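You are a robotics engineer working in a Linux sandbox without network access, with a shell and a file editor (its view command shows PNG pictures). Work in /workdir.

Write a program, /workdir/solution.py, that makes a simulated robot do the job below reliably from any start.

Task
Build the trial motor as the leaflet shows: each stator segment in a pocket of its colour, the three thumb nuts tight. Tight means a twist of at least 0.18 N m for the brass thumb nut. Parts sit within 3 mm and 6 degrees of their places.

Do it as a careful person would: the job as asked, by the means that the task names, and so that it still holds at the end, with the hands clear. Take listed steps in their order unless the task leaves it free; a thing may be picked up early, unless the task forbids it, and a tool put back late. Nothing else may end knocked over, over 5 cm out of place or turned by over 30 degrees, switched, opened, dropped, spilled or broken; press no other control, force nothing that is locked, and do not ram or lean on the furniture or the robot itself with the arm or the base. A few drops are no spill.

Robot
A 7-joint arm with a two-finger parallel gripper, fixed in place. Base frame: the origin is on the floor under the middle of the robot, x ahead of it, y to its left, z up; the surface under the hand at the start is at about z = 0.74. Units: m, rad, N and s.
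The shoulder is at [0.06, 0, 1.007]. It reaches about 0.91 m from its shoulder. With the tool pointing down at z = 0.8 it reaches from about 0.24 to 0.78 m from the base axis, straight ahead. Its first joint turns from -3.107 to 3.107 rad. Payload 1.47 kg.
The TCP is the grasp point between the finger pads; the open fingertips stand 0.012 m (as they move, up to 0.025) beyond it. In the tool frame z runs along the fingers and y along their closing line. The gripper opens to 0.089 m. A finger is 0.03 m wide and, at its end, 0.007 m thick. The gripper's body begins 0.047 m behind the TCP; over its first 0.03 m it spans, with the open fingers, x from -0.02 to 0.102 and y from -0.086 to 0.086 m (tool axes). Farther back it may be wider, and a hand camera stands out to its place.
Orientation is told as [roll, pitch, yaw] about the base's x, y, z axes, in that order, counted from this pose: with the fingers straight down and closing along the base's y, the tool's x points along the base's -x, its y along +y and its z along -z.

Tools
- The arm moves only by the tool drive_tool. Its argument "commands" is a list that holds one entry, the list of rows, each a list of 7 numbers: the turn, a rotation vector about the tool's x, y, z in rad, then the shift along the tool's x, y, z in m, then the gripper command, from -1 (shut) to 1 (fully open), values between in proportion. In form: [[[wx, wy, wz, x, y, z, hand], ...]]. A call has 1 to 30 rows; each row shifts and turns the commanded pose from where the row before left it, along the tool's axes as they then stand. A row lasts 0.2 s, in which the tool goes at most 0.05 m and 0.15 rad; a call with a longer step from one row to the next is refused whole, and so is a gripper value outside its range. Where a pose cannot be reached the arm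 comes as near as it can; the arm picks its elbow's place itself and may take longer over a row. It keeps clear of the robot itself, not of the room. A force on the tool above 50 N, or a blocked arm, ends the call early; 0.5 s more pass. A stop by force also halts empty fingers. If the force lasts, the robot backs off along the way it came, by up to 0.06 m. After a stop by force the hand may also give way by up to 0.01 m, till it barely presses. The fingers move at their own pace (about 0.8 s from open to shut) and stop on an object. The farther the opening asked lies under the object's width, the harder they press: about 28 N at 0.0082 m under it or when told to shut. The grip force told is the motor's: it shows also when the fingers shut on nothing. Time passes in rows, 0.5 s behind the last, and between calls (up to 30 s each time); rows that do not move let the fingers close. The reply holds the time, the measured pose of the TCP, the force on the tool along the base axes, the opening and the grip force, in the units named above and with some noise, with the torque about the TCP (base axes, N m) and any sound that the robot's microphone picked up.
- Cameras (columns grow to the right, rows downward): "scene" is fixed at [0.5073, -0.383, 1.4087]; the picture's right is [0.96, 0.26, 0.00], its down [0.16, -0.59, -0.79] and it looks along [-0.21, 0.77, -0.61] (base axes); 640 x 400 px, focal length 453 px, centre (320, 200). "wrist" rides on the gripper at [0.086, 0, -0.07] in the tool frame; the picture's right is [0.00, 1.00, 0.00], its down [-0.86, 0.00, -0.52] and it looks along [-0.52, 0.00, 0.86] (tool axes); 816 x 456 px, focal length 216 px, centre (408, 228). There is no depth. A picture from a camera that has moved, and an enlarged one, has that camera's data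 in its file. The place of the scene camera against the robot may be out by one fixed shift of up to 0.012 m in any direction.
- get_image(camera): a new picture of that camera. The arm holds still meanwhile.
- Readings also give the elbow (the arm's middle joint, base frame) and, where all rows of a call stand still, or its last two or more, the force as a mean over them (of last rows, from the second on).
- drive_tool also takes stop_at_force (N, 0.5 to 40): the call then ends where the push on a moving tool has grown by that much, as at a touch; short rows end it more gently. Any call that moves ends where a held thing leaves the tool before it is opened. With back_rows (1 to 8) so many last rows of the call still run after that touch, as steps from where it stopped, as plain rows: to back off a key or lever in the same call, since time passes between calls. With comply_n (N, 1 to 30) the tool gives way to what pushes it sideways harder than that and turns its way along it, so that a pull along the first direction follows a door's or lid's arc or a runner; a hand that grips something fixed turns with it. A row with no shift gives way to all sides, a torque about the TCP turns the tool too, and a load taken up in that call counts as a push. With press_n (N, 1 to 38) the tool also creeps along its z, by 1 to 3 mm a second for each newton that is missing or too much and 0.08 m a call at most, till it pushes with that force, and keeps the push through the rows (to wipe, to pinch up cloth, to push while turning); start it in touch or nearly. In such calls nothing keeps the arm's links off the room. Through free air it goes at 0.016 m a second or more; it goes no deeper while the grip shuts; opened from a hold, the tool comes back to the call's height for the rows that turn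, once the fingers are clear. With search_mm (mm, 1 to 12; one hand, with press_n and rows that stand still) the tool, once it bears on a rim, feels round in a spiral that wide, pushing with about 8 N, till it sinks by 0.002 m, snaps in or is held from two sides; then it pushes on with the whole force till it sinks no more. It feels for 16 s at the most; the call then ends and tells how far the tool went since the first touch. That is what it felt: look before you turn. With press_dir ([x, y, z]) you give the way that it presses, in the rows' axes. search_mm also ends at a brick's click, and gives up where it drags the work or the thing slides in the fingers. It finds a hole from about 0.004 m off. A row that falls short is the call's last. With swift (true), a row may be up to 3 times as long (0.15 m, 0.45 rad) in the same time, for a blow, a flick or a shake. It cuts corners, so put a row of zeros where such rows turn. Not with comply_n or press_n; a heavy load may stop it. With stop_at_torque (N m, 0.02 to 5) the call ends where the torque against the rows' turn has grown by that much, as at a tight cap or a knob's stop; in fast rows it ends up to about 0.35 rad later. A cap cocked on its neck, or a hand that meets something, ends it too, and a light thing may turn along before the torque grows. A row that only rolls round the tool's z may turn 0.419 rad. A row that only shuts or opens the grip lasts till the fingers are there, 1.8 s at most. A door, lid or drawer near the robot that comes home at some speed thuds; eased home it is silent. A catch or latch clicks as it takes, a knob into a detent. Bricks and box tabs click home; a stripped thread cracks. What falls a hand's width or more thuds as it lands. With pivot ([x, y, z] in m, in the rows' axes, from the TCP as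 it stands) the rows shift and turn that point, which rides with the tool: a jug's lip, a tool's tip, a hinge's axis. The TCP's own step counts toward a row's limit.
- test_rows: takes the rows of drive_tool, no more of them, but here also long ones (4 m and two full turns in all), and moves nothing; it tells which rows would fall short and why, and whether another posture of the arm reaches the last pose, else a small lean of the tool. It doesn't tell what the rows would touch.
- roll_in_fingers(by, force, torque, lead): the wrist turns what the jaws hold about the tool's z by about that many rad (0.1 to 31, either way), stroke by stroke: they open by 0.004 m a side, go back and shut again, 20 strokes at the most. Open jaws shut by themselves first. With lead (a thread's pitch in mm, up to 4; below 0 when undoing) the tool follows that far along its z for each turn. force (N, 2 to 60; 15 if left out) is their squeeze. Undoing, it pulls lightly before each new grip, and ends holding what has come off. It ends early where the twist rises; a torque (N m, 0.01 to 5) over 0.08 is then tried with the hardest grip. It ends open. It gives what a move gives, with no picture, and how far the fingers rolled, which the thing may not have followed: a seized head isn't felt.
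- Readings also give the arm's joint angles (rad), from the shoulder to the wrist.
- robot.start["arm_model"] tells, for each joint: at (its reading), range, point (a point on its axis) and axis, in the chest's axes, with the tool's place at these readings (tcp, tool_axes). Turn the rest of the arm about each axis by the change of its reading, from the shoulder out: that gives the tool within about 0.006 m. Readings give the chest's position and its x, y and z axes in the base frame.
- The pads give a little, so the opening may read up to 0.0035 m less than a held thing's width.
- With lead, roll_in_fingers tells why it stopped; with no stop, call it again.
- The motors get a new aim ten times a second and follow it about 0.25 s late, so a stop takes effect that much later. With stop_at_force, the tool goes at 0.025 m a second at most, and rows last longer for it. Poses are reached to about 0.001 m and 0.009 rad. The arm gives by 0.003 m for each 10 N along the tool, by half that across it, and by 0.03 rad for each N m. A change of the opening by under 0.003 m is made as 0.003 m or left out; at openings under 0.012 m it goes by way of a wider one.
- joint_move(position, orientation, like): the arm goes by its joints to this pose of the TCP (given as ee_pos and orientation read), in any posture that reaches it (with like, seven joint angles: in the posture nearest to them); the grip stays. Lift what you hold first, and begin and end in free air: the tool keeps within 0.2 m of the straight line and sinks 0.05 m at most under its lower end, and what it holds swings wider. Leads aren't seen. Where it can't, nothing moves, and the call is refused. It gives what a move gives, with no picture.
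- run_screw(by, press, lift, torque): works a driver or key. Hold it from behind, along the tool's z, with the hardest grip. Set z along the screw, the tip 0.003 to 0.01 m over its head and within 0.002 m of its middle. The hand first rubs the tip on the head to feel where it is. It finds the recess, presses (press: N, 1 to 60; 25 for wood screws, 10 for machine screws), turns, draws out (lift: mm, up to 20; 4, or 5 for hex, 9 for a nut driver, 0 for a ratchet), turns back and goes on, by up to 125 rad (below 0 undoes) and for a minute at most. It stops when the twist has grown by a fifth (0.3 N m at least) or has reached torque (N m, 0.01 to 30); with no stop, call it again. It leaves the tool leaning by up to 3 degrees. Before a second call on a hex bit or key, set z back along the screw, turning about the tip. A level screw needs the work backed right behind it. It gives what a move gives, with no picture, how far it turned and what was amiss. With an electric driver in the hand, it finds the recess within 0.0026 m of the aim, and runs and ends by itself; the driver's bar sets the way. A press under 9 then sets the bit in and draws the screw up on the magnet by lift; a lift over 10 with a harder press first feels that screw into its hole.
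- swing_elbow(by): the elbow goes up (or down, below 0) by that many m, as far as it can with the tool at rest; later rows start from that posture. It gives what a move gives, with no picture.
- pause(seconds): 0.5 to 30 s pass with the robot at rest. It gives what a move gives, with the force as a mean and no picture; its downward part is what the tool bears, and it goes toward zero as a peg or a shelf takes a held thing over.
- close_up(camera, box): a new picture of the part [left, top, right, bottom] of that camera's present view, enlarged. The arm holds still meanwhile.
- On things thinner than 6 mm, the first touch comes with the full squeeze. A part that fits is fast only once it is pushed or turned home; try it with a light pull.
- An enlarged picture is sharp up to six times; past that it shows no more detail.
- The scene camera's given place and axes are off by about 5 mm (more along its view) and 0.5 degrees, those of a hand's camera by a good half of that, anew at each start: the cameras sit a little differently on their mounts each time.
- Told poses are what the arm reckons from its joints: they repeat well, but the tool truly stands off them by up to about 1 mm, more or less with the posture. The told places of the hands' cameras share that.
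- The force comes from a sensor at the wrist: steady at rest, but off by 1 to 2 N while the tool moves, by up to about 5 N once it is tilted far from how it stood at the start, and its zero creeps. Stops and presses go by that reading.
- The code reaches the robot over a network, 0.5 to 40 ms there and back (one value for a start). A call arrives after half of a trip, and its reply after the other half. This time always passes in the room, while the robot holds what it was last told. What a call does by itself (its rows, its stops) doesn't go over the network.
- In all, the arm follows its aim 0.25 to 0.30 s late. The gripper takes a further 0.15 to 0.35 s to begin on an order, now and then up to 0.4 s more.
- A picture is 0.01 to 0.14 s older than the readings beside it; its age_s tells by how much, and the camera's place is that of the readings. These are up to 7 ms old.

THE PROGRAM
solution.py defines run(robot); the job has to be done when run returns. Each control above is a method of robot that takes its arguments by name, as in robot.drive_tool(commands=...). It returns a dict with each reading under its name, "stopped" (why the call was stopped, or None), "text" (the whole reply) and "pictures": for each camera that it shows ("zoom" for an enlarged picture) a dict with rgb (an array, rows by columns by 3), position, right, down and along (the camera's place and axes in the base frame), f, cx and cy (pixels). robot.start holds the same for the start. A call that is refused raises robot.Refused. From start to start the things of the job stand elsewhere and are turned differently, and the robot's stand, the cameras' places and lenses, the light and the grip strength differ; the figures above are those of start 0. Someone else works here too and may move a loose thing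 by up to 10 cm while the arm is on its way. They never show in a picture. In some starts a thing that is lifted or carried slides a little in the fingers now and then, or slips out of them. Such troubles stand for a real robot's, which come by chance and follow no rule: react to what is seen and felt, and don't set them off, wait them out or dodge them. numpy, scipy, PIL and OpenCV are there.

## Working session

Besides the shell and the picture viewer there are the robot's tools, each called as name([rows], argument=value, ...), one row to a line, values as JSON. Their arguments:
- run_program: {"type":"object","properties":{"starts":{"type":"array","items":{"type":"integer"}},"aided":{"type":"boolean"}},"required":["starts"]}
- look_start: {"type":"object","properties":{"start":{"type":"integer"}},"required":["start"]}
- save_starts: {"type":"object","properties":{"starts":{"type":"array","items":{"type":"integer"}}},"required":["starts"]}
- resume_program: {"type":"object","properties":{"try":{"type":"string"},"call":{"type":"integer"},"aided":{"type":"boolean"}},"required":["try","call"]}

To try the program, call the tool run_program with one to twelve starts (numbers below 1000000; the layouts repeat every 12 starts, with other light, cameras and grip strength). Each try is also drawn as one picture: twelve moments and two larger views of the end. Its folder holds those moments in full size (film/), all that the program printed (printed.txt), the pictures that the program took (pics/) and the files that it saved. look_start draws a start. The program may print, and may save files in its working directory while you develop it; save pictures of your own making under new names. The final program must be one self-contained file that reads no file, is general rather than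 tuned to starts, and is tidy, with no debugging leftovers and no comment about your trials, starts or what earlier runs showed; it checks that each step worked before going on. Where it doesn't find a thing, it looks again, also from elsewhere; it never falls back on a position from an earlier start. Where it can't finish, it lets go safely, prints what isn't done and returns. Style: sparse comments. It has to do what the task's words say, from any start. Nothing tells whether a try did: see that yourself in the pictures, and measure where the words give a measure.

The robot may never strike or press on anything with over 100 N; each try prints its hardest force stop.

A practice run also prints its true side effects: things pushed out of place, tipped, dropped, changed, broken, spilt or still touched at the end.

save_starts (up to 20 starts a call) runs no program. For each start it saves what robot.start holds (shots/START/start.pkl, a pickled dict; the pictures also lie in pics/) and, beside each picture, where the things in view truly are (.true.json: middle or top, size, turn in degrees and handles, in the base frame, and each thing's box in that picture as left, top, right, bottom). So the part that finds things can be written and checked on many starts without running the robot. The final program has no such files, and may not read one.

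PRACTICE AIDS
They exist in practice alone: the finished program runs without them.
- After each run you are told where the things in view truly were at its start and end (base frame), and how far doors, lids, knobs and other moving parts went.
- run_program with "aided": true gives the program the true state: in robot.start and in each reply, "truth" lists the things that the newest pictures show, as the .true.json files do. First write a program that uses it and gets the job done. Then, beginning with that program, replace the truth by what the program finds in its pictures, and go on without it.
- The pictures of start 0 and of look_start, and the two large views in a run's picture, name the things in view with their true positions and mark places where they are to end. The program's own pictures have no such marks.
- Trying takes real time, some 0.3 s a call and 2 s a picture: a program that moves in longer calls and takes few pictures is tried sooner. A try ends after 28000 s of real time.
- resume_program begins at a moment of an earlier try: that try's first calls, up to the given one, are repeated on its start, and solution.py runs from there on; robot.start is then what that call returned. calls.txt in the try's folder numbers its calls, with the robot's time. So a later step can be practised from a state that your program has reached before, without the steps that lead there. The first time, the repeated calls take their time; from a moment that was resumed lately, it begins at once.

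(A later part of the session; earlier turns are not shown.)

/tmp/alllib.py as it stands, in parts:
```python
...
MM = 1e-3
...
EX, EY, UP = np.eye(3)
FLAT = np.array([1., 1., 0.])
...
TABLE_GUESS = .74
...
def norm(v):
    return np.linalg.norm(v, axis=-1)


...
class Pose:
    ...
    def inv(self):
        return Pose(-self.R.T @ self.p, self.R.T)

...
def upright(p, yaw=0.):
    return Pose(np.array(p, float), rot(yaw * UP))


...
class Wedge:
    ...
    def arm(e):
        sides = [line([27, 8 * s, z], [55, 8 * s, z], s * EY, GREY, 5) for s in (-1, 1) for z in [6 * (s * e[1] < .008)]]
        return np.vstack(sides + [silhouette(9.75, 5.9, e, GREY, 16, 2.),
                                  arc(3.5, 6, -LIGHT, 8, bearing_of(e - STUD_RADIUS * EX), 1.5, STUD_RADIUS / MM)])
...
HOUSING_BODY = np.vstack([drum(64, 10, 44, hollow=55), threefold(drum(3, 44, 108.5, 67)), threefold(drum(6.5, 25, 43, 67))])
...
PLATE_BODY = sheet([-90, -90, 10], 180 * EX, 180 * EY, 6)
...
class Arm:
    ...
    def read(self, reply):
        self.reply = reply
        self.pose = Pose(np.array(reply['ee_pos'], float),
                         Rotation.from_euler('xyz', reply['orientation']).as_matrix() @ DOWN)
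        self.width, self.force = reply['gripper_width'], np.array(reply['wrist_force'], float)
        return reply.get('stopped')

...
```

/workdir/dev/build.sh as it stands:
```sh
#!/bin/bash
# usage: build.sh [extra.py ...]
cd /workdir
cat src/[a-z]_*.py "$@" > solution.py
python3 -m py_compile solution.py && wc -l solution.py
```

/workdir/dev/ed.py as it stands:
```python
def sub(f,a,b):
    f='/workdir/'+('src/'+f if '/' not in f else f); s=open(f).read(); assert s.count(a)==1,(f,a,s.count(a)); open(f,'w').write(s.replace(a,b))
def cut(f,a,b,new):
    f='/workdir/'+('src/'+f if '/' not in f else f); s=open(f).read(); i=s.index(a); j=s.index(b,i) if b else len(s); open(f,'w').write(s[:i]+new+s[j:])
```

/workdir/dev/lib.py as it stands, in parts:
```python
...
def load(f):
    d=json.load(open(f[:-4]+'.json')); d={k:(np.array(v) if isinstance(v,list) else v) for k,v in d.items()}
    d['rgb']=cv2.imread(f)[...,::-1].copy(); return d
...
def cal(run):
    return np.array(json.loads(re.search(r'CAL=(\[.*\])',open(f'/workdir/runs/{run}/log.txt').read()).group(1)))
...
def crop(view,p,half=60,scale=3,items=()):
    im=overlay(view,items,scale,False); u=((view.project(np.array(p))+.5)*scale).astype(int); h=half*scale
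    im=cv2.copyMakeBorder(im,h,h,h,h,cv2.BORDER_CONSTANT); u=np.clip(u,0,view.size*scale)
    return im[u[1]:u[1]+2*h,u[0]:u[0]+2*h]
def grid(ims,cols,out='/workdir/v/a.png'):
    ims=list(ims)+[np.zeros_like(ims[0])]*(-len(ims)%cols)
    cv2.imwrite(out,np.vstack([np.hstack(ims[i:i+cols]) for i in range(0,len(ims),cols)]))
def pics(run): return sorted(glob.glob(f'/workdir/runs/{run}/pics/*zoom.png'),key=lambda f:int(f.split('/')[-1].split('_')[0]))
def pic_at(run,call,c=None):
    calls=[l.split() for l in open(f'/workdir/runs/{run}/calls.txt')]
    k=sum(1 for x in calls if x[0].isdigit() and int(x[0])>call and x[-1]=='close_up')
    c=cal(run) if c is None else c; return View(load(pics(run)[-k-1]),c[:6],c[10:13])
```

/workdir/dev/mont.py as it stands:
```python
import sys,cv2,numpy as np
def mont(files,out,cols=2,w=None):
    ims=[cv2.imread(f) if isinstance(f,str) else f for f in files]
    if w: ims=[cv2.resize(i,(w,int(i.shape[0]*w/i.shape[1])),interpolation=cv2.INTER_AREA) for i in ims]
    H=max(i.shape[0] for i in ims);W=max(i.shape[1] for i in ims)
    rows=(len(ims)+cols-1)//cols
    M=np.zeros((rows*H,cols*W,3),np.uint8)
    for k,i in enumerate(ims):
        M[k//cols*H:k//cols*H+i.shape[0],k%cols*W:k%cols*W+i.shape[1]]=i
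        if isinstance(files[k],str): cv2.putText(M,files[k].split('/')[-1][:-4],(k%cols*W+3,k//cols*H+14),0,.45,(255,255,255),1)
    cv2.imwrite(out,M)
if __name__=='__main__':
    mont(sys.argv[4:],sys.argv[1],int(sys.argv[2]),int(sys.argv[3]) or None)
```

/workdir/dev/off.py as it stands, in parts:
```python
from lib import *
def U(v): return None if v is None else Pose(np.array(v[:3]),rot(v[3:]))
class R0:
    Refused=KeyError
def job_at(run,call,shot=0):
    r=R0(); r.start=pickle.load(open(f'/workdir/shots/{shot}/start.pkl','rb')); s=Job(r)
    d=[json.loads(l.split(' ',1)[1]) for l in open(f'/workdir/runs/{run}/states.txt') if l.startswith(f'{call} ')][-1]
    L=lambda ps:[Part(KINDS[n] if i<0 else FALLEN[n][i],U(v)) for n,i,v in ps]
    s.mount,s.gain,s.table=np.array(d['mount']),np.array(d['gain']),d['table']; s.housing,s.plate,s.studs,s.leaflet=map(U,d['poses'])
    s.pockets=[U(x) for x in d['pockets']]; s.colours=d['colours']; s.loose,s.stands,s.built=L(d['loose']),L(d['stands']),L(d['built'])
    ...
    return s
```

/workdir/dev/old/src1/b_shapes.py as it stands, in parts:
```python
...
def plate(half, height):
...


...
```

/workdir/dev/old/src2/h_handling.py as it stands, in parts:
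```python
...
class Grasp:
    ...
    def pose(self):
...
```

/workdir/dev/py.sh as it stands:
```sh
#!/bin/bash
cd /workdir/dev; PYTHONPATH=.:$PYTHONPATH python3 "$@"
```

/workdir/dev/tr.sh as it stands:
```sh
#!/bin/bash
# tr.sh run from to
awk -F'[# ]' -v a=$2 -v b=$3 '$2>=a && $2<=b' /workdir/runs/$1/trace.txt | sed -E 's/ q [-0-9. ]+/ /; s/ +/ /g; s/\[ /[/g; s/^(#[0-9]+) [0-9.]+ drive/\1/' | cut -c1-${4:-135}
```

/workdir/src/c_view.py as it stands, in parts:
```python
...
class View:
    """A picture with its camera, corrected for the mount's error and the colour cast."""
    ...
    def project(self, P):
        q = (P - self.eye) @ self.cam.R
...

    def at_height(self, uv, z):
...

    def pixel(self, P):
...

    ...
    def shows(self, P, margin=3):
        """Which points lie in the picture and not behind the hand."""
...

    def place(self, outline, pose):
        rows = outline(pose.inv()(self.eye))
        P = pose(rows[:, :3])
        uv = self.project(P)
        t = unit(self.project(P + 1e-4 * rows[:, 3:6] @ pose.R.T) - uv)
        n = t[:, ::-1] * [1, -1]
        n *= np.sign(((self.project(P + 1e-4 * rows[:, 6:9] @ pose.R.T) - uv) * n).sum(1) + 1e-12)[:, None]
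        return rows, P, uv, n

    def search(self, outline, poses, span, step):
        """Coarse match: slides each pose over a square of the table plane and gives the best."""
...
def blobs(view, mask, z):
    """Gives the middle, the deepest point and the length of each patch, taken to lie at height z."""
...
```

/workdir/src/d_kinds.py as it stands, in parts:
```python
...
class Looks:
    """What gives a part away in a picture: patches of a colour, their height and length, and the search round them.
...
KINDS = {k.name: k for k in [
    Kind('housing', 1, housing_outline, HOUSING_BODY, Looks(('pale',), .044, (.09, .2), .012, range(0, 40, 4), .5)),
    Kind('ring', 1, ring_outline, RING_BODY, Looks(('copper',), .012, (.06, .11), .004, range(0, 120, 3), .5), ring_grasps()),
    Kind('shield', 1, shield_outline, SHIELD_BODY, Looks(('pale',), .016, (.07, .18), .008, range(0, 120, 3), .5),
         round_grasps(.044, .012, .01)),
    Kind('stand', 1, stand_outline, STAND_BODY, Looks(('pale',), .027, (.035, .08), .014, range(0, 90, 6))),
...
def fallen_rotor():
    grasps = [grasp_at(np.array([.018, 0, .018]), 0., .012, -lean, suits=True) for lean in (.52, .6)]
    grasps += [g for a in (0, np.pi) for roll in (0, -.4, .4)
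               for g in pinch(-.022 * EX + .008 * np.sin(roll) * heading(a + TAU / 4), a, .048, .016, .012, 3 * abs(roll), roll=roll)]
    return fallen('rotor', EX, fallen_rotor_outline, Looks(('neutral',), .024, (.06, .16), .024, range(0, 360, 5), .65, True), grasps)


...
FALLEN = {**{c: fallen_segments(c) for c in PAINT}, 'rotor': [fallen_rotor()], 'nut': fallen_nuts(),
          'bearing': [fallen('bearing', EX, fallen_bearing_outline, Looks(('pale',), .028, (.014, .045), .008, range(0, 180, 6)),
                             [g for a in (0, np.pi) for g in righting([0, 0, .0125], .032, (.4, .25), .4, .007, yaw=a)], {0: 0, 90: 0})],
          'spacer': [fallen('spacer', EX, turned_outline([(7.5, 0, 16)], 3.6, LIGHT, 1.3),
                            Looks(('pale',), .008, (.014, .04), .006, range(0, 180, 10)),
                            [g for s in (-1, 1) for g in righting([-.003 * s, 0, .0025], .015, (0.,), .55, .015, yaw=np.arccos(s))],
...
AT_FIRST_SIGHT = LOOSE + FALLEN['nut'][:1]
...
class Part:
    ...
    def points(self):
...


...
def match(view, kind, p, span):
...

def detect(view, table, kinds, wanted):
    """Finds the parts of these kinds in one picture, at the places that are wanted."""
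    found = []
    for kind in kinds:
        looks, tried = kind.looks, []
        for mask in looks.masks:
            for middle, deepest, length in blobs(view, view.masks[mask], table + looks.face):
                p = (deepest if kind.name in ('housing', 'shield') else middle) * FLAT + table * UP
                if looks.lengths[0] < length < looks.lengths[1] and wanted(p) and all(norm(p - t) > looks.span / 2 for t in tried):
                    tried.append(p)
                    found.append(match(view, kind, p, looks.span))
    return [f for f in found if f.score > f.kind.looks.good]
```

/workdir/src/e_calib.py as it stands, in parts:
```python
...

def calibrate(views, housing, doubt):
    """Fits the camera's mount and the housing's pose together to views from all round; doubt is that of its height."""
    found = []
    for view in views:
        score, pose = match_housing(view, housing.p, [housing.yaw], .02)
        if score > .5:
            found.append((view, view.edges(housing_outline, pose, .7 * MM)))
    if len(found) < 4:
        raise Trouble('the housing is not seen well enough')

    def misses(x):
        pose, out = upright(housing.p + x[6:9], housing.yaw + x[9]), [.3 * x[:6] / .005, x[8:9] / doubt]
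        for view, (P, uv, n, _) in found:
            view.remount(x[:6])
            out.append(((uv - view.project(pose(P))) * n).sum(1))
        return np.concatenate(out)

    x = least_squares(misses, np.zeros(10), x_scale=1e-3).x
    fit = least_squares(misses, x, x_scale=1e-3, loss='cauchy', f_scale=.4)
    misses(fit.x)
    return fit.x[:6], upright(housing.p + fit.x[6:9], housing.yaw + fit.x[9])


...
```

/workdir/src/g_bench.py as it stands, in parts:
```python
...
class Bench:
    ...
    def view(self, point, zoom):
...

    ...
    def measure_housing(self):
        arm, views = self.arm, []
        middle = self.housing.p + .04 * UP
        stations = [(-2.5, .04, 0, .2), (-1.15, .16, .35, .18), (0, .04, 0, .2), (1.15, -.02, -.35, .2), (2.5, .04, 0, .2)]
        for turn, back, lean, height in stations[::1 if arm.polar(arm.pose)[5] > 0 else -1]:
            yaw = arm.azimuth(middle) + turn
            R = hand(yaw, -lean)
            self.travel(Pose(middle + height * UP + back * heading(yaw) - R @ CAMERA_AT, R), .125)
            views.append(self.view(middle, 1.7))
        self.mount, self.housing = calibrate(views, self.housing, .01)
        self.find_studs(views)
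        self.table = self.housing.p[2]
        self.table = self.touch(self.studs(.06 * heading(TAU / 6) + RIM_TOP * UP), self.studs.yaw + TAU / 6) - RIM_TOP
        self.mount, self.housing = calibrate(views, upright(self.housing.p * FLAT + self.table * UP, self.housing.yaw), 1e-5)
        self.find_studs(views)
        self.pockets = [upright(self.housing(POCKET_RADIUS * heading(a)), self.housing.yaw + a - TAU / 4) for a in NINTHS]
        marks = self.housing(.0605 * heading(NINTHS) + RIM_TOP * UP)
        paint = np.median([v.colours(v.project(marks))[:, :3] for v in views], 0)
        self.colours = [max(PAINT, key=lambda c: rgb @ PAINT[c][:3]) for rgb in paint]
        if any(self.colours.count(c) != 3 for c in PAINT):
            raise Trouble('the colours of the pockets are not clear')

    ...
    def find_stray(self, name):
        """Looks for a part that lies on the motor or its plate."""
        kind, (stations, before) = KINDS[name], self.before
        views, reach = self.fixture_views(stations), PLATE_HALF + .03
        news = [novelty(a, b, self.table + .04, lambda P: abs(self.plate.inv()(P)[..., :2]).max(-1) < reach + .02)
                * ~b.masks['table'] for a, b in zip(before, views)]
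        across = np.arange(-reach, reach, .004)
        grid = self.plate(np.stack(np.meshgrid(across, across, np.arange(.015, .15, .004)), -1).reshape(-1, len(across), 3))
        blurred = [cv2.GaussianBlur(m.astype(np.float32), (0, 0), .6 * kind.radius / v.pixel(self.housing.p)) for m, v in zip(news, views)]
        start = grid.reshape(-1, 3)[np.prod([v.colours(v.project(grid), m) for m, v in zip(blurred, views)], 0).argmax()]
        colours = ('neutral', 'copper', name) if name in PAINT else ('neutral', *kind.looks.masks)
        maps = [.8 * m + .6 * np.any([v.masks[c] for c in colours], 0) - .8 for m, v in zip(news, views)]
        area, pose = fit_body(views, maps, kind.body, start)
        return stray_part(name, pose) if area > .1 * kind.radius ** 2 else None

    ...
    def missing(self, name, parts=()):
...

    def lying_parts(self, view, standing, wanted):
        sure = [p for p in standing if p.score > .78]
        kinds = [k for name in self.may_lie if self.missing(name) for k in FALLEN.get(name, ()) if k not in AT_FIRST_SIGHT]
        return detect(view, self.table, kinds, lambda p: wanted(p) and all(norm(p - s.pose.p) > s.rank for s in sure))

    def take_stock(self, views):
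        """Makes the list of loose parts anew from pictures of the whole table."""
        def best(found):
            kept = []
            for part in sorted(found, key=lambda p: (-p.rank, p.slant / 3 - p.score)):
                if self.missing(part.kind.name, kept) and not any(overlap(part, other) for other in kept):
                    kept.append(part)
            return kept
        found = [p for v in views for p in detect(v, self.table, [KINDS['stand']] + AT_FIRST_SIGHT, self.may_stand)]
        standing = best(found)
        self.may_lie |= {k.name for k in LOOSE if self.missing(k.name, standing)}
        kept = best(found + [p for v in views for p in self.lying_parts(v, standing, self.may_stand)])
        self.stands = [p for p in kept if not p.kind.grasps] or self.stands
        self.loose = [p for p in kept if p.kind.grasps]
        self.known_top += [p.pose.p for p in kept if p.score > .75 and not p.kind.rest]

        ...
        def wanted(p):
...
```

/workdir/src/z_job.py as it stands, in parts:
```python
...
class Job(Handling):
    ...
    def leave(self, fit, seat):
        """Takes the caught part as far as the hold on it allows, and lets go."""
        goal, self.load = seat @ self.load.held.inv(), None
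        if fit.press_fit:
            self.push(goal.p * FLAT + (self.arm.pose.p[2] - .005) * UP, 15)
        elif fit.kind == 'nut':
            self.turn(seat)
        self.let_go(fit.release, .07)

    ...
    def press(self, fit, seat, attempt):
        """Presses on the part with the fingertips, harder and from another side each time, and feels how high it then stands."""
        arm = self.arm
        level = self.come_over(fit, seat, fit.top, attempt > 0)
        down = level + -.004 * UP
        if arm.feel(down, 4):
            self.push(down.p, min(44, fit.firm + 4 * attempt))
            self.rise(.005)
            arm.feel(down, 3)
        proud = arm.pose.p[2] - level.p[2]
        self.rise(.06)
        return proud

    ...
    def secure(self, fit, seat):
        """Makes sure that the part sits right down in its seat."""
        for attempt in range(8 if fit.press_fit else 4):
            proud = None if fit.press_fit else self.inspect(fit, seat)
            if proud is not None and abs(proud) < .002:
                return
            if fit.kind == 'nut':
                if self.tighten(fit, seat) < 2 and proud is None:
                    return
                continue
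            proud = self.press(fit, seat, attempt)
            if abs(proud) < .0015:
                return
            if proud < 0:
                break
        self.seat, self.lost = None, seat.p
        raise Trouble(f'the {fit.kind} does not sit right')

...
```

run_program(starts=[1006,1007,1008,1009,1010,1011])

```text
start 1006: the program ran to its end; ended at 1699 s after 706 calls; force stops 1, the hardest at 50 N; side effects: none; picture: runs/045_start1006/film.png
truly, at the start (base frame, m): trial motor housing middle [0.449, 0.449, 0.794], turned -45.0 degrees; red stator segment middle [0.232, 0.708, 0.762], turned 140.0 degrees; yellow stator segment middle [0.178, 0.624, 0.762], turned -15.0 degrees; blue stator segment middle [0.306, 0.516, 0.762], turned -53.0 degrees; red stator segment middle [0.374, 0.553, 0.762], turned 150.0 degrees; yellow stator segment middle [0.158, 0.792, 0.762], turned -141.0 degrees; blue stator segment middle [0.564, 0.513, 0.762], turned -120.0 degrees; red stator segment middle [0.067, 0.689, 0.762], turned -83.0 degrees; yellow stator segment middle [0.438, 0.611, 0.762], turned -70.0 degrees; blue stator segment middle [0.262, 0.598, 0.762], turned -66.0 degrees; motor bearing middle [0.14, 0.501, 0.748], turned 81.0 degrees; motor bearing middle [0.263, 0.381, 0.748], turned -53.0 degrees; magnet rotor middle [0.83, 0.162, 0.799], turned -123.0 degrees; terminal ring middle [0.531, 0.247, 0.749], turned -137.0 degrees; three-armed end shield middle [0.644, 0.393, 0.749], turned -42.0 degrees; white spacer middle [0.735, -0.012, 0.748], turned 59.0 degrees
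truly, at the end (base frame, m): trial motor housing middle [0.449, 0.449, 0.794], turned -45.0 degrees; red stator segment middle [0.409, 0.46, 0.792], turned 75.0 degrees; blue stator segment middle [0.432, 0.413, 0.792], turned 155.0 degrees; red stator segment middle [0.459, 0.411, 0.792], turned -165.0 degrees; yellow stator segment middle [0.412, 0.432, 0.792], turned 115.0 degrees; blue stator segment middle [0.425, 0.483, 0.792], turned 35.0 degrees; red stator segment middle [0.478, 0.478, 0.792], turned -45.0 degrees; yellow stator segment middle [0.483, 0.426, 0.792], turned -125.0 degrees; blue stator segment middle [0.49, 0.452, 0.792], turned -85.0 degrees; motor bearing middle [0.449, 0.45, 0.852], turned -74.0 degrees; magnet rotor middle [0.449, 0.45, 0.819], turned -95.0 degrees; terminal ring middle [0.439, 0.441, 0.822], turned -165.0 degrees; three-armed end shield middle [0.461, 0.446, 0.843], turned -45.0 degrees; white spacer middle [0.478, 0.51, 0.826], turned 94.0 degrees; white spacer middle [0.488, 0.394, 0.826], turned -25.0 degrees; brass thumb nut middle [0.487, 0.394, 0.848], turned 3.0 degrees
Trying again, as the red has left the fingers.
Trying again, as the red has left the fingers.
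Trying again, as the red has left the fingers.
Trying again, as the red is not between the fingers.
The motor is built, and its nuts are tight.

start 1007: the program ran to its end; ended at 1463 s after 633 calls; force stops 0; side effects: none; picture: runs/045_start1007/film.png
truly, at the start (base frame, m): trial motor housing middle [0.414, 0.414, 0.794], turned -45.0 degrees; red stator segment middle [0.247, 0.491, 0.762], turned 47.0 degrees; yellow stator segment middle [0.284, 0.691, 0.762], turned 11.0 degrees; blue stator segment middle [0.373, 0.692, 0.762], turned 157.0 degrees; red stator segment middle [0.122, 0.695, 0.762], turned -52.0 degrees; yellow stator segment middle [0.496, 0.496, 0.762], turned -33.0 degrees; blue stator segment middle [0.192, 0.414, 0.762], turned 89.0 degrees; red stator segment middle [0.337, 0.556, 0.762], turned -137.0 degrees; yellow stator segment middle [0.13, 0.54, 0.762], turned -91.0 degrees; blue stator segment middle [0.427, 0.602, 0.762], turned -24.0 degrees; motor bearing middle [0.117, 0.469, 0.748], turned -120.0 degrees; motor bearing middle [0.323, 0.635, 0.748], turned -67.0 degrees; magnet rotor middle [0.797, 0.163, 0.799], turned 37.0 degrees; terminal ring middle [0.423, 0.241, 0.749], turned 138.0 degrees; three-armed end shield middle [0.598, 0.351, 0.749], turned 120.0 degrees; white spacer middle [0.491, 0.065, 0.748], turned 36.0 degrees
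truly, at the end (base frame, m): trial motor housing middle [0.414, 0.414, 0.794], turned -45.0 degrees; red stator segment middle [0.374, 0.424, 0.792], turned 75.0 degrees; yellow stator segment middle [0.377, 0.397, 0.792], turned 115.0 degrees; blue stator segment middle [0.396, 0.376, 0.792], turned 154.0 degrees; red stator segment middle [0.443, 0.442, 0.792], turned -45.0 degrees; yellow stator segment middle [0.417, 0.455, 0.792], turned -6.0 degrees; blue stator segment middle [0.39, 0.447, 0.792], turned 35.0 degrees; red stator segment middle [0.424, 0.374, 0.792], turned -165.0 degrees; yellow stator segment middle [0.447, 0.39, 0.792], turned -125.0 degrees; blue stator segment middle [0.455, 0.417, 0.792], turned -85.0 degrees; motor bearing middle [0.413, 0.414, 0.852], turned -163.0 degrees; magnet rotor middle [0.413, 0.413, 0.819], turned 66.0 degrees; terminal ring middle [0.404, 0.405, 0.822], turned -165.0 degrees; three-armed end shield middle [0.411, 0.426, 0.843], turned 75.0 degrees; white spacer middle [0.452, 0.359, 0.826], turned 127.0 degrees; brass thumb nut middle [0.347, 0.408, 0.848], turned 19.0 degrees
The motor is built, and its nuts are tight.

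start 1008: the program ran to its end; ended at 1098 s after 739 calls; force stops 0; side effects: none; picture: runs/045_start1008/film.png
truly, at the start (base frame, m): trial motor housing middle [0.308, 0.449, 0.794], turned -45.0 degrees; red stator segment middle [0.45, 0.518, 0.762], turned -33.0 degrees; yellow stator segment middle [0.125, 0.451, 0.762], turned -56.0 degrees; blue stator segment middle [0.125, 0.668, 0.762], turned -125.0 degrees; red stator segment middle [0.214, 0.609, 0.762], turned -87.0 degrees; yellow stator segment middle [0.214, 0.704, 0.762], turned -7.0 degrees; blue stator segment middle [-0.052, 0.567, 0.762], turned -65.0 degrees; red stator segment middle [0.091, 0.533, 0.762], turned 35.0 degrees; yellow stator segment middle [0.347, 0.639, 0.762], turned -59.0 degrees; blue stator segment middle [0.052, 0.685, 0.762], turned -120.0 degrees; motor bearing middle [0.02, 0.504, 0.748], turned 162.0 degrees; motor bearing middle [0.237, 0.367, 0.748], turned 118.0 degrees; magnet rotor middle [0.629, 0.214, 0.799], turned 55.0 degrees; terminal ring middle [0.338, 0.265, 0.749], turned 153.0 degrees; three-armed end shield middle [0.507, 0.388, 0.749], turned 25.0 degrees; white spacer middle [0.463, 0.162, 0.748], turned 165.0 degrees
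truly, at the end (base frame, m): trial motor housing middle [0.308, 0.449, 0.794], turned -45.0 degrees; red stator segment middle [0.45, 0.518, 0.762], turned -33.0 degrees; yellow stator segment middle [0.125, 0.451, 0.762], turned -56.0 degrees; blue stator segment middle [0.125, 0.668, 0.762], turned -125.0 degrees; red stator segment middle [0.214, 0.609, 0.762], turned -87.0 degrees; yellow stator segment middle [0.214, 0.704, 0.762], turned -7.0 degrees; blue stator segment middle [-0.052, 0.567, 0.762], turned -65.0 degrees; red stator segment middle [0.112, 0.617, 0.762], turned 38.0 degrees; yellow stator segment middle [0.347, 0.639, 0.762], turned -59.0 degrees; blue stator segment middle [0.052, 0.685, 0.762], turned -120.0 degrees; motor bearing middle [0.308, 0.45, 0.77], turned 142.0 degrees; motor bearing middle [0.488, 0.232, 0.748], turned 10.0 degrees; magnet rotor middle [0.629, 0.214, 0.799], turned 55.0 degrees; terminal ring middle [0.338, 0.265, 0.749], turned 153.0 degrees; three-armed end shield middle [0.507, 0.388, 0.749], turned 25.0 degrees; white spacer middle [0.463, 0.162, 0.748], turned 165.0 degrees
Trying again, as the bearing does not sit right.
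Trying again, as the bearing does not go into its seat.
Trying again, as the bearing does not go into its seat.
Trying again, as the bearing does not go into its seat.
Trying again, as the bearing does not go into its seat.
Trying again, as the bearing does not go into its seat.
Trying again, as the bearing does not go into its seat.
Trying again, as the bearing does not go into its seat.
Trying again, as the bearing does not go into its seat.
Trying again, as the bearing does not go into its seat.
Trying again, as the bearing does not go into its seat.
Trying again, as the bearing does not go into its seat.
Trying again, as the bearing does not go into its seat.
Trying again, as the bearing does not go into its seat.
Trying again, as the bearing does not go into its seat.
Trying again, as the bearing does not go into its seat.
Stopped, as the step with the bearing keeps failing. Not done: bearing, red, red, red, yellow, yellow, yellow, blue, blue, blue, rotor, ring, spacer, spacer, spacer, shield, bearing, nut, nut, nut, the last check of the nuts.

start 1009: the program ran to its end; ended at 1145 s after 610 calls; force stops 0; side effects: none; picture: runs/045_start1009/film.png
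truly, at the start (base frame, m): trial motor housing middle [0.535, 0.15, 0.794], turned -90.0 degrees; red stator segment middle [0.42, 0.212, 0.762], turned -99.0 degrees; yellow stator segment middle [0.383, 0.305, 0.762], turned -13.0 degrees; blue stator segment middle [0.502, 0.421, 0.762], turned -105.0 degrees; red stator segment middle [0.569, 0.39, 0.762], turned 73.0 degrees; yellow stator segment middle [0.426, 0.424, 0.762], turned -61.0 degrees; blue stator segment middle [0.607, 0.588, 0.762], turned 0.0 degrees; red stator segment middle [0.411, 0.585, 0.762], turned -130.0 degrees; yellow stator segment middle [0.461, 0.318, 0.762], turned -121.0 degrees; blue stator segment middle [0.653, 0.437, 0.762], turned 59.0 degrees; motor bearing middle [0.645, 0.244, 0.748], turned 135.0 degrees; motor bearing middle [0.339, 0.195, 0.748], turned 38.0 degrees; magnet rotor middle [0.811, -0.165, 0.799], turned -84.0 degrees; terminal ring middle [0.392, 0.06, 0.749], turned 0.0 degrees; three-armed end shield middle [0.58, -0.021, 0.749], turned -162.0 degrees; white spacer middle [0.648, -0.147, 0.748], turned 160.0 degrees
truly, at the end (base frame, m): trial motor housing middle [0.535, 0.15, 0.794], turned -90.0 degrees; red stator segment middle [0.576, 0.15, 0.792], turned -90.0 degrees; yellow stator segment middle [0.542, 0.109, 0.792], turned -170.0 degrees; blue stator segment middle [0.567, 0.124, 0.792], turned -130.0 degrees; red stator segment middle [0.515, 0.185, 0.792], turned 30.0 degrees; yellow stator segment middle [0.566, 0.176, 0.792], turned -50.0 degrees; blue stator segment middle [0.498, 0.136, 0.792], turned 110.0 degrees; red stator segment middle [0.515, 0.114, 0.792], turned 149.0 degrees; yellow stator segment middle [0.497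, 0.164, 0.792], turned 70.0 degrees; blue stator segment middle [0.542, 0.19, 0.792], turned -10.0 degrees; motor bearing middle [0.645, 0.244, 0.748], turned 135.0 degrees; motor bearing middle [0.535, 0.15, 0.77], turned 44.0 degrees; magnet rotor middle [0.496, 0.273, 0.764], turned -130.0 degrees; terminal ring middle [0.392, 0.06, 0.749], turned 0.0 degrees; three-armed end shield middle [0.58, -0.021, 0.749], turned -162.0 degrees; white spacer middle [0.648, -0.147, 0.748], turned 160.0 degrees
Trying again, as the yellow has left the fingers.
Trying again, as the blue has left the fingers.
Trying again, as the rotor has left the fingers.
Trying again, as the rotor has left the fingers.
Trying again, as the rotor is not found in reach.
Stopped, as no rotor part is found. Not done: rotor, ring, spacer, spacer, spacer, shield, bearing, nut, nut, nut, the last check of the nuts.

start 1010: the program ran to its end; ended at 1620 s after 689 calls; force stops 0; side effects: none; picture: runs/045_start1010/film.png
truly, at the start (base frame, m): trial motor housing middle [0.535, 0.1, 0.794], turned -90.0 degrees; red stator segment middle [0.366, 0.419, 0.762], turned 145.0 degrees; yellow stator segment middle [0.513, -0.013, 0.762], turned -9.0 degrees; blue stator segment middle [0.616, 0.497, 0.762], turned 85.0 degrees; red stator segment middle [0.671, 0.002, 0.762], turned 11.0 degrees; yellow stator segment middle [0.571, 0.215, 0.762], turned -71.0 degrees; blue stator segment middle [0.73, 0.344, 0.762], turned 114.0 degrees; red stator segment middle [0.691, 0.253, 0.762], turned 108.0 degrees; yellow stator segment middle [0.645, 0.155, 0.762], turned -159.0 degrees; blue stator segment middle [0.47, 0.323, 0.762], turned -43.0 degrees; motor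 bearing middle [0.464, 0.391, 0.748], turned -99.0 degrees; motor bearing middle [0.673, 0.068, 0.748], turned 46.0 degrees; magnet rotor middle [0.605, -0.379, 0.799], turned -174.0 degrees; terminal ring middle [0.394, -0.2, 0.749], turned 33.0 degrees; three-armed end shield middle [0.573, -0.133, 0.749], turned -92.0 degrees; white spacer middle [0.333, 0.032, 0.748], turned 121.0 degrees
truly, at the end (base frame, m): trial motor housing middle [0.535, 0.1, 0.794], turned -90.0 degrees; red stator segment middle [0.515, 0.065, 0.792], turned 150.0 degrees; yellow stator segment middle [0.497, 0.114, 0.792], turned 70.0 degrees; blue stator segment middle [0.542, 0.141, 0.792], turned -10.0 degrees; red stator segment middle [0.515, 0.135, 0.792], turned 30.0 degrees; blue stator segment middle [0.497, 0.086, 0.792], turned 110.0 degrees; red stator segment middle [0.576, 0.1, 0.792], turned -90.0 degrees; yellow stator segment middle [0.542, 0.059, 0.792], turned -170.0 degrees; blue stator segment middle [0.566, 0.074, 0.792], turned -130.0 degrees; motor bearing middle [0.536, 0.1, 0.852], turned 45.0 degrees; magnet rotor middle [0.536, 0.1, 0.819], turned -119.0 degrees; terminal ring middle [0.542, 0.111, 0.822], turned 30.0 degrees; three-armed end shield middle [0.542, 0.088, 0.843], turned -90.0 degrees; white spacer middle [0.524, 0.034, 0.826], turned 116.0 degrees; white spacer middle [0.484, 0.143, 0.826], turned 163.0 degrees; brass thumb nut middle [0.484, 0.143, 0.848], turned -117.0 degrees
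Trying again, as the yellow has left the fingers.
Trying again, as the yellow has left the fingers.
Trying again, as the shield has left the fingers.
The motor is built, and its nuts are tight.

start 1011: the program ran to its end; ended at 1933 s after 796 calls; force stops 0; side effects: none; picture: runs/045_start1011/film.png
truly, at the start (base frame, m): trial motor housing middle [0.343, 0.414, 0.794], turned -45.0 degrees; red stator segment middle [0.237, 0.575, 0.762], turned -95.0 degrees; yellow stator segment middle [0.164, 0.405, 0.762], turned 5.0 degrees; blue stator segment middle [0.303, 0.651, 0.762], turned -120.0 degrees; red stator segment middle [0.015, 0.536, 0.762], turned -1.0 degrees; yellow stator segment middle [0.161, 0.664, 0.762], turned -103.0 degrees; blue stator segment middle [0.101, 0.598, 0.762], turned 105.0 degrees; red stator segment middle [0.049, 0.678, 0.762], turned 76.0 degrees; yellow stator segment middle [0.422, 0.539, 0.762], turned 176.0 degrees; blue stator segment middle [0.196, 0.719, 0.762], turned -165.0 degrees; motor bearing middle [0.37, 0.571, 0.748], turned -39.0 degrees; motor bearing middle [0.223, 0.275, 0.748], turned 78.0 degrees; magnet rotor middle [0.542, 0.034, 0.799], turned -17.0 degrees; terminal ring middle [0.448, 0.214, 0.749], turned 51.0 degrees; three-armed end shield middle [0.542, 0.337, 0.749], turned -137.0 degrees; white spacer middle [0.601, 0.132, 0.748], turned 35.0 degrees
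truly, at the end (base frame, m): trial motor housing middle [0.343, 0.414, 0.794], turned -45.0 degrees; red stator segment middle [0.353, 0.375, 0.792], turned -165.0 degrees; yellow stator segment middle [0.346, 0.454, 0.792], turned -5.0 degrees; blue stator segment middle [0.384, 0.417, 0.792], turned -85.0 degrees; red stator segment middle [0.371, 0.442, 0.792], turned -45.0 degrees; yellow stator segment middle [0.376, 0.39, 0.792], turned -125.0 degrees; blue stator segment middle [0.32, 0.448, 0.792], turned 35.0 degrees; red stator segment middle [0.304, 0.424, 0.792], turned 75.0 degrees; yellow stator segment middle [0.306, 0.397, 0.792], turned 115.0 degrees; blue stator segment middle [0.326, 0.376, 0.792], turned 155.0 degrees; motor bearing middle [0.343, 0.414, 0.852], turned -42.0 degrees; magnet rotor middle [0.343, 0.414, 0.819], turned 40.0 degrees; terminal ring middle [0.34, 0.427, 0.822], turned 75.0 degrees; three-armed end shield middle [0.333, 0.405, 0.843], turned -165.0 degrees; white spacer middle [0.372, 0.475, 0.826], turned 98.0 degrees; white spacer middle [0.382, 0.359, 0.826], turned 40.0 degrees
Trying again, as the red has left the fingers.
Trying again, as the yellow has left the fingers.
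Trying again, as the nut has left the fingers.
Trying again, as the nut has left the fingers.
The motor is built, and its nuts are tight.
```

```bash
cd /workdir; sed -n 1,40p runs/045_start1008/log.txt | cut -c1-150 | grep -v joint_move; echo; awk '/---- rotor/{f=1} f' runs/045_start1009/log.txt | cut -c1-170 | grep -v joint_move | head -40; echo; grep -B7 -A12 "passed its limit" runs/045_start1006/log.txt | cut -c1-150
```

```text
#36 t79 touch 783.9 expected 785.7
#36 t79 measure_housing mount [-0.7  3.4  4.2  2.7 -4.6 -1.3] H [306.8 447.9 741.7] 5.4 studs 65.4 plate 45.0 brybrybry CAL=[-0.00071, 0.00339, 0.0042
#36 t79 take_stock 20 shi93(495,377) rin100(349,262) rot98(627,213) red88(213,607) yel82(126,450) red75(449,518) red71(91,532) blu80(50,684) yel75(345
#43 ---- bearing
#45 t105 notice red80(89,531) bea94(18,502) | 20
#45 t105 approach bea94(18,502) lean 0.00 tw 1.4 cost 0.0 open 48 suits 1 rights () 
#53 t115 take w31.6 F[ 0.3  0.  -0.3] q[ 0.  -0.   1.4]
#55 t119 measure_load  0.96>0.96 d[-0.9  0.9 -0.4] r[ 0.  -0.1 -0. ] w31.6 
#58 t124 foot 28.1 F[-0.3 -0.8 -0.3]
#66 t131 push left 0.4 w31.6
#84 t151 push left 1.9 w0.0
#87 t155 press proud -1.9
#90 t159 notice blu82(122,667) red76(88,530) yel76(346,639) yel76(124,448) red56(211,606) bea100(236,365) | 19
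#93 t168 notice shi80(498,377) rin98(350,263) red75(449,518) yel71(345,639) bea98(235,364) | 20
   fit area -54 start [306.8 464.9 824.7] tilt 89
#102 t182 find_stray none
#102 ---- bearing
#104 t188 notice bea95(235,364) | 20
#104 t188 approach bea95(235,364) lean 0.00 tw 0.3 cost 0.0 open 48 suits 1 rights () 
#108 t194 take w31.2 F[ 0.7  0.1 -0.7] q[-0.3  0.1  0.2]
#110 t197 measure_load  0.96>0.96 d[-0.2  1.  -0.3] r[-0.  -0.1  0. ] w31.2 
#113 t202 foot 38.1 F[ 0.4 -0.1  0.7]
#115 t203 measure_load  0.96>0.96 d[-0.3 -0.3 -0.4] r[ 0.  -0.2  0. ] w31.2 
#117 t207 foot 38.3 F[-0.1 -0.2  0.6]
#119 t208 measure_load  0.96>0.96 d[-0.1  0.2 -0.3] r[-0.  -0.1 -0. ] w31.2 
#121 t212 foot 38.5 F[0.5 0.  1. ]
#123 t213 measure_load  0.95>0.95 d[-0.1 -0.  -0.3] r[ 0.  -0.1  0. ] w31.2 
#125 t216 foot 38.6 F[ 0.8 -0.3  0.7]
#127 t218 measure_load  0.95>0.95 d[ 0.2 -0.1 -0.3] r[-0.  -0.1 -0. ] w31.2 
#129 t221 foot 38.6 F[0.2 0.2 1.3]
#131 t222 measure_load  0.95>0.95 d[ 0.1 -0.2 -0.1] r[-0.  -0.1 -0. ] w31.2 
#136 t229 foot 38.9 F[-0.1 -0.4  1. ]
#142 t241 put_down bea100(155,551) q[-0.2  0.1  1.5]
#143 ---- bearing
#145 t246 notice blu88(122,668) yel88(123,447) red76(102,589) red61(212,608) bea93(155,551) | 21
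#145 t246 approach bea93(155,551) lean 0.00 tw 1.6 cost 0.0 open 48 suits 1 rights () 
#150 t253 take w31.2 F[ 0.7  0.2 -0.7] q[-0.2  0.2  1.5]
#152 t256 measure_load  0.96>0.96 d[-0.5  0.8 -0.3] r[ 0.  -0.1 -0. ] w31.2 

#354 ---- rotor
#356 t667 notice rot93(811,-164) spa100(712,-154) | 10
#356 t667 approach rot93(811,-164) lean 0.35 tw 0.1 cost 0.7 open 28 suits 1 rights () 
#361 t678 take w11.9 F[-0.1 -1.  -6.3] q[-0.3  0.3  0. ]
   !! #362 drive_tool stopped in row 4: the held thing left the tool; the commanded pose is now the measured one
#365 t686 notice shi69(589,-11) rot/0/97(894,-175) spa100(648,-146) spa87(711,-154) | 10
   fit area -657 start [535.  105.7 843.2] tilt 170
#370 t694 find_stray none
#370 ---- rotor
#372 t702 notice rot/0/99(896,-176) | 10
#372 t702 approach rot/0/99(896,-176) lean 0.60 tw -0.1 cost 1.2 open 64 suits 0 rights () 
#377 t713 take w47.6 F[ 0.  -0.6 -6.5] q[-0.3  0.5 -0.3]
#383 t731 put_down rot/0/100(398,347) q[ 0.5  0.2 -0.2]
#385 t734 notice rot/0/71(393,346) | 10
#385 t734 approach rot/0/71(393,346) lean 0.52 tw 0.0 cost 0.0 open 28 suits 1 rights () 
#393 t748 take w11.6 F[-0.5 -0.4 -5.2] q[-0.  0.  0.]
   !! #394 drive_tool stopped in row 10: the held thing left the tool; the commanded pose is now the measured one
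#397 t757 notice  | 9
#400 t765 notice rin100(380,54) bea100(644,243) | 10
   fit area -40 start [491.  265.7 787.2] tilt 95
#412 t782 find_stray none
#412 ---- rotor
#432 t811 take_stock 9 shi83(589,-12) rin100(380,53) bea100(645,242) nut100(405,-280) nut96(463,-136) nut89(515,-201) spa100(545,-259) spa100(648,-147) spa100(711,-156) s
   fit area -12 start [491.  265.7 787.2] tilt 81
#443 t830 find_stray none
#459 t857 take_stock 9 shi90(590,-11) rin100(381,54) bea100(645,243) nut94(463,-137) nut85(515,-200) nut88(405,-279) spa96(711,-155) spa100(545,-258) spa90(648,-146) sta9
   fit area -81 start [491.  265.7 787.2] tilt 112
#465 t872 find_stray none
#483 t901 take_stock 9 shi90(589,-12) rin100(381,54) bea100(645,243) nut91(463,-136) nut78(515,-200) nut81(405,-278) spa100(648,-146) spa100(545,-258) spa100(711,-155) st
   fit area -91 start [491.  265.7 787.2] tilt 98
#490 t920 find_stray none
#506 t947 take_stock 9 shi78(589,-11) rin100(381,54) bea100(644,244) nut90(463,-135) nut/0/95(512,-204) nut/0/95(401,-281) spa100(712,-155) spa100(545,-257) spa86(648,-14
   fit area -62 start [491.  265.7 787.2] tilt 96
#514 t966 find_stray none
#532 t992 take_stock 9 shi84(589,-12) rin99(380,53) bea100(645,243) nut100(405,-280) nut100(463,-136) nut90(515,-201) spa100(545,-259) spa100(648,-147) spa100(711,-156) s
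   fit area -48 start [491.  265.7 787.2] tilt 27
#537 t1004 find_stray none
#555 t1034 take_stock 9 shi90(589,-11) rin100(381,54) bea100(645,243) nut88(405,-279) nut89(463,-136) nut79(515,-200) spa98(648,-146) spa100(546,-258) spa95(711,-155) sta
   fit area -79 start [491.  265.7 787.2] tilt 96
#560 t1048 find_stray none

#43 ---- bearing
   joint_move #45 [0.9 0.1 0.  1.7 0.  1.3 1.3]
#47 t108 notice yel88(179,624) bea97(140,502) | 20
#47 t108 approach bea97(140,502) lean 0.00 tw 1.3 cost 0.0 open 48 suits 1 rights () 
#55 t118 take w30.7 F[ 0.1 -0.2 -1.1] q[ 0.2 -0.1  1.4]
#57 t122 measure_load  0.97>0.97 d[-0.3 -1.   0.4] r[ 0.   0.1 -0. ] w30.7 
#59 t126 foot 21.7 F[ 0.2 -0.5 -1.3]
   !! #62 drive_tool stopped in row 1: the force on the tool passed its limit at 50 N (the readings are from after the stop); the c
#63 t130 push left 4.0 w31.4
#79 t148 push left 3.8 w0.0
#82 t152 press proud 0.0
#90 ---- red
#92 t164 notice red92(375,554) yel86(439,611) blu83(306,517) blu68(262,599) | 19
#92 t164 approach red92(375,554) lean 0.00 tw 1.6 cost 0.0 open 46 suits 1 rights () 
#97 t172 take w30.1 F[ 0.  -0.5 -2.3] q[ 0.  -0.   1.6]
#99 t176 measure_load  0.68>0.80 d[ 1.  -0.8  0. ] r[ 0.1 -0.   0.4] w30.1 
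#102 t182 foot 39.8 F[ 2.6 -0.2 -1. ]
#105 t185 inspect red 0.87 high 0.6 
#109 ---- red
#111 t197 notice yel91(158,792) red90(67,690) | 18
```

```bash
cd /workdir; dev/tr.sh 045_start1006 58 64 | cut -c1-150; cat > dev/t2.py <<'E'
from lib import *
ims=[]; run='045_start1009'; kind=FALLEN['rotor'][0]
for call in (397,400,424,451):
    v=pic_at(run,call); p=np.array([.496,.273,.74])
    print(call,[(np.round(m[:2]*1e3),round(l*1e3)) for m,d,l in blobs(v,v.masks['neutral'],.764) if norm((m-p)[:2])<.15 and l>.02])
    r=match(v,kind,p,.024); print('  %.2f'%r.score,r.pose.p)
    ims.append(crop(v,p+.024*UP,140,1,[r]))
grid(ims,4)
E
dev/py.sh t2.py
```

```text
#58 2 [449.8 448.8 825.8] [0. -0.4 179.8] F [-0.2 -0.3 -0.9] T [4. -3. 0.] w30.7 g28 
#59 13 [450. 449. 795.6] [0.1 -0.4 179.8] F [0.2 -0.5 -1.3] T [7. 3. 0.] w30.7 g28 
#60 1 [450.2 449.3 795.4] [0. -0.3 179.8] F [-0.4 -1.5 4.7] T [-7. 8. 2.] w30.7 g28 
#61 1 [450.2 449.3 795.3] [-0.1 -0.1 179.8] F [-0.7 -1.4 9.9] T [-9. 7. 0.] w30.7 g28 
#62 1 [451.8 447.6 794.8] [-0.8 0. 179.6] F [-0.6 -1.1 1. ] T [-4. 2. -2.] w31.4 g28 stopped in row 1: the force on the tool passed its
#63 1 [451.4 449.2 794.6] [0. -0.5 179.9] F [2. -1.9 1.8] T [-3. -4. 1.] w31.4 g28 
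#64 1 [449.4 449.6 794. ] [0. -0.4 179.9] F [0.5 0. 0.4] T [0. -1. -1.] w40.3 g0 
397 [(array([472., 292.]), 57), (array([510., 202.]), 165)]
  0.85 [0.5  0.27 0.74]
400 [(array([494., 153.]), 373)]
  0.85 [0.5  0.27 0.74]
424 [(array([462., 234.]), 159)]
  0.96 [0.5  0.27 0.74]
451 [(array([469., 295.]), 51), (array([459., 180.]), 24), (array([462., 143.]), 20), (array([519., 143.]), 65), (array([524., 163.]), 248)]
  0.74 [0.5  0.27 0.74]
```

View /workdir/v/a.png

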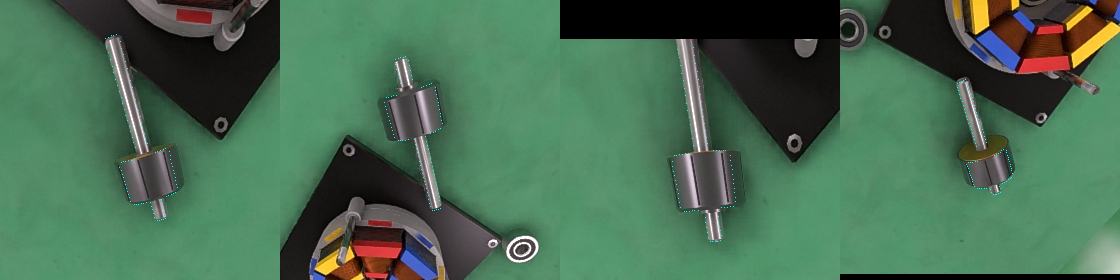

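```bash
cd /workdir; cat > dev/e1.py <<'E'
from ed import *
sub('e_calib.py','''def calibrate(views, housing, doubt):
    """Fits the camera's mount and the housing's pose together to views from all round; doubt is that of its height."""''',
'''def calibrate(views, housing, free):
    """Fits the camera's mount and the housing's pose together to views from all round; free masks the housing's shift."""''')
sub('e_calib.py','''upright(housing.p + x[6:9], housing.yaw + x[9]), [.3 * x[:6] / .005, x[8:9] / doubt]''','''upright(housing.p + free * x[6:9], housing.yaw + x[9]), [.3 * x[:6] / .005, x[8:9] / .01]''')
sub('e_calib.py','''upright(housing.p + fit.x[6:9], housing''','''upright(housing.p + free * fit.x[6:9], housing''')
sub('g_bench.py','calibrate(views, self.housing, .01)','calibrate(views, self.housing, FLAT + UP)')
sub('g_bench.py','self.housing.yaw), 1e-5)','self.housing.yaw), FLAT)')
sub('z_job.py','''goal.p * FLAT + (self.arm.pose.p[2] - .005) * UP, 15)''','''goal.p + max(0., self.arm.pose.p[2] - .005 - goal.p[2]) * UP, 15)''')
sub('z_job.py','''down = level + -.004 * UP''','''down = level + -.005 * UP''')
sub('z_job.py','''            if abs(proud) < .0015:
                return
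''','''            if -.0035 < proud < .0015 + .0002 * attempt:
                return
''')
sub('c_view.py','''    def place(self, outline, pose):''','''    def clear_of(self, points):
        """Which pixels do not show the things that these points cover."""
        uv = self.project(points[self.shows(points)]).round().astype(int)
        clear = np.ones(self.size[::-1], np.uint8)
        clear[uv[:, 1], uv[:, 0]] = 0
        return cv2.distanceTransform(clear, cv2.DIST_L2, 3) > .005 / self.pixel(self.at_height(self.c, TABLE_GUESS))

    def place(self, outline, pose):''')
sub('d_kinds.py','def detect(view, table, kinds, wanted):','def detect(view, table, kinds, wanted, clear=True):')
sub('d_kinds.py','blobs(view, view.masks[mask], table','blobs(view, view.masks[mask] & clear, table')
sub('d_kinds.py',"Looks(('neutral',), .024, (.06, .16), .024,","Looks(('neutral',), .024, (.04, .16), .03,")
cut('g_bench.py','    def lying_parts','    def take_stock','''    def dropped_parts(self, view, standing, wanted):
        """Looks for parts in any attitude in what the motor and the standing parts leave unexplained."""
        kinds = [k for name in self.may_lie if self.missing(name) for k in [KINDS[name], *FALLEN.get(name, ())]]
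        sure = [p for p in standing if p.score > .78] + self.stands
        clear = view.clear_of(np.vstack([self.studs(HOUSING_BODY), self.plate(PLATE_BODY)] + [p.points for p in sure]))
        return detect(view, self.table, kinds, lambda p: wanted(p) and all(norm(p - s.pose.p) > s.rank for s in sure), clear)

''')
s=open('/workdir/src/g_bench.py').read().replace('self.lying_parts','self.dropped_parts'); open('/workdir/src/g_bench.py','w').write(s)
sub('g_bench.py','''abs(self.plate.inv()(P)[..., :2]).max(-1) < reach + .02)''','''abs(self.plate.inv()(P)[..., :2]).max(-1) < reach + kind.height / 2)''')
E
dev/py.sh e1.py; cat > dev/t3.py <<'E'
from off import *
run='045_start1009'; s=job_at(run,370,9); s.may_lie={'rotor','yellow','blue'}
for call in (385,397,400,424,451):
    v=pic_at(run,call); t=time.time()
    found=detect(v,s.table,AT_FIRST_SIGHT,s.may_stand); t1=time.time()
    r=s.dropped_parts(v,found,s.may_stand); print(call,[(p.kind.name,round(p.score,2),np.round(p.pose.p[:2]*1e3)) for p in r],'%.1f %.1f'%(t1-t,time.time()-t1))
# calibration check
for run,H in [('045_start1008',(308,449)),('045_start1006',(449,449)),('045_start1009',(535,150)),('043_start1000',(484,343)),('045_start1011',(343,414))]:
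    c=cal(run); fs=pics(run); 
    views=[View(load(f),np.zeros(6),c[10:13]) for f in fs[8:13]]
    tz=float(re.search(r'touch ([\d.]+)',open(f'/workdir/runs/{run}/log.txt').read())[1])*MM-.044
    m,h=calibrate(views,upright(c[6:9],c[9]),FLAT+UP); m2,h2=calibrate(views,upright(h.p*FLAT+tz*UP,h.yaw),FLAT)
    print(run,H,'free',m*1e3,h.p*1e3,'fixed',m2*1e3,h2.p*1e3)
E
dev/py.sh t3.py
```

```text
385 [('rotor', np.float64(0.82), array([397., 348.])), ('rotor', np.float64(0.78), array([397., 349.]))] 0.3 1.0
397 [('rotor', np.float64(0.88), array([498., 272.]))] 0.1 0.3
400 [('rotor', np.float64(0.8), array([497., 271.]))] 0.7 0.6
424 [('rotor', np.float64(0.96), array([497., 273.]))] 0.3 0.6
451 [('rotor', np.float64(0.74), array([499., 272.])), ('rotor', np.float64(0.74), array([499., 272.]))] 0.6 0.9
045_start1008 (308, 449) free [-0.71  3.38  4.2   2.67 -4.55 -1.3 ] [306.81 447.89 741.74] fixed [-0.55  3.52  6.19  7.96 -6.11  0.5 ] [306.78 447.96 739.9 ]
045_start1006 (449, 449) free [-1.83 -4.72 -1.21 -2.86 -8.63  5.75] [449.47 450.23 738.98] fixed [-1.78 -4.7  -1.87 -4.25 -8.16  3.69] [449.51 450.19 739.6 ]
045_start1009 (535, 150) free [-0.48  0.6   0.93  1.67 -1.11  3.66] [534.98 149.73 740.14] fixed [-0.49  0.59  0.86  1.5  -1.05  3.61] [534.98 149.72 740.2 ]
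043_start1000 (484, 343) free [ 0.2   0.57 -2.12  2.71  1.83 -2.48] [484.54 342.93 740.46] fixed [ 0.32  0.69 -1.19  5.27  1.28 -2.53] [484.52 342.99 739.6 ]
045_start1011 (343, 414) free [-0.41 -5.57  0.21  1.94 -1.92  0.67] [342.76 414.23 740.79] fixed [-0.08 -5.65  1.23  3.87 -4.4   3.8 ] [342.67 414.29 739.8 ]
```

```bash
cd /workdir; dev/build.sh dev/log.py; cat > dev/sum.sh <<'E'
#!/bin/bash
# usage: sum.sh NNN : notable lines of each log of a run
for d in /workdir/runs/$1_*; do echo "== $(basename $d) $(grep -o 'H \[[^]]*\]' $d/log.txt) $(tail -1 $d/log.txt)"; grep -E "RAISES|!!|~~|UNSEEN|find_stray|press proud|high None" $d/log.txt | grep -v "twist at the wrist rose\|held thing left\|find_stray none\|has left the fingers\|proud -\?0\.[0-9]\|~~.*click" | cut -c1-${2:-140} | head -${3:-8}; done
E
chmod +x dev/sum.sh; dev/sum.sh 043; dev/sum.sh 045 120 4
```

```text
2016 solution.py
== 043_start1000 H [484.5 342.9 740.5] cpu 58
#127 t226 take RAISES the red is not between the fingers [603.5 465.1 789.9] w45.5
== 043_start1001 H [448.9 448.4 739.8] cpu 52
== 043_start1002 H [378.7 449.6 740.2] cpu 71
== 043_start1003 H [413.8 413.9 740.6] cpu 60
== 043_start1004 H [535.1 150.5 740.1] cpu 61
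   ~~ #386 out of reach, approached as far as the arm can: row 15 (row 15: joint 6 at its end (1 is at the shoulder); short by 0.02 m and 0.
   ~~ #387 out of reach, approached as far as the arm can: row 4 (row 4: joint 6 at its end (1 is at the shoulder); short by 0.013 m and 0.1
#387 t680 put_down RAISES the arm was stopped: the arm fell short [598.1 158.5 899.9] w13.9
== 043_start1005 H [448.7 308.4 740.2] cpu 46
== 045_start1006 H [449.5 450.2 739.6] cpu 66
   !! #62 drive_tool stopped in row 1: the force on the tool passed its limit at 50 N (the readings are from after the s
#186 t345 find_stray [415.  454.9 810.6] size [54.3 44.5 56.5] 
#192 t362 take RAISES the red is not between the fingers [413.3 456.2 856.8] w62.1
#367 t671 inspect blue 0.19 high None 
== 045_start1007 H [413.6 414.7 741.3] cpu 42
== 045_start1008 H [306.8 447.9 741.7] cpu 43
#87 t155 press proud -1.9
== 045_start1009 H [535.  149.7 740.2] cpu 110
#609 t1142 approach RAISES the rotor is not found in reach [443.6 167.  954.4] w88.7
== 045_start1010 H [535.1  98.7 740. ] cpu 58
#241 t412 find_stray [636.3 238.2 720.7] size [52.1 57.6 58.2] 
#367 t650 inspect blue 0.17 high None 
== 045_start1011 H [342.8 414.2 740.8] cpu 130
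#79 t153 press proud -1.1
   ~~ #704 heard: thud
```

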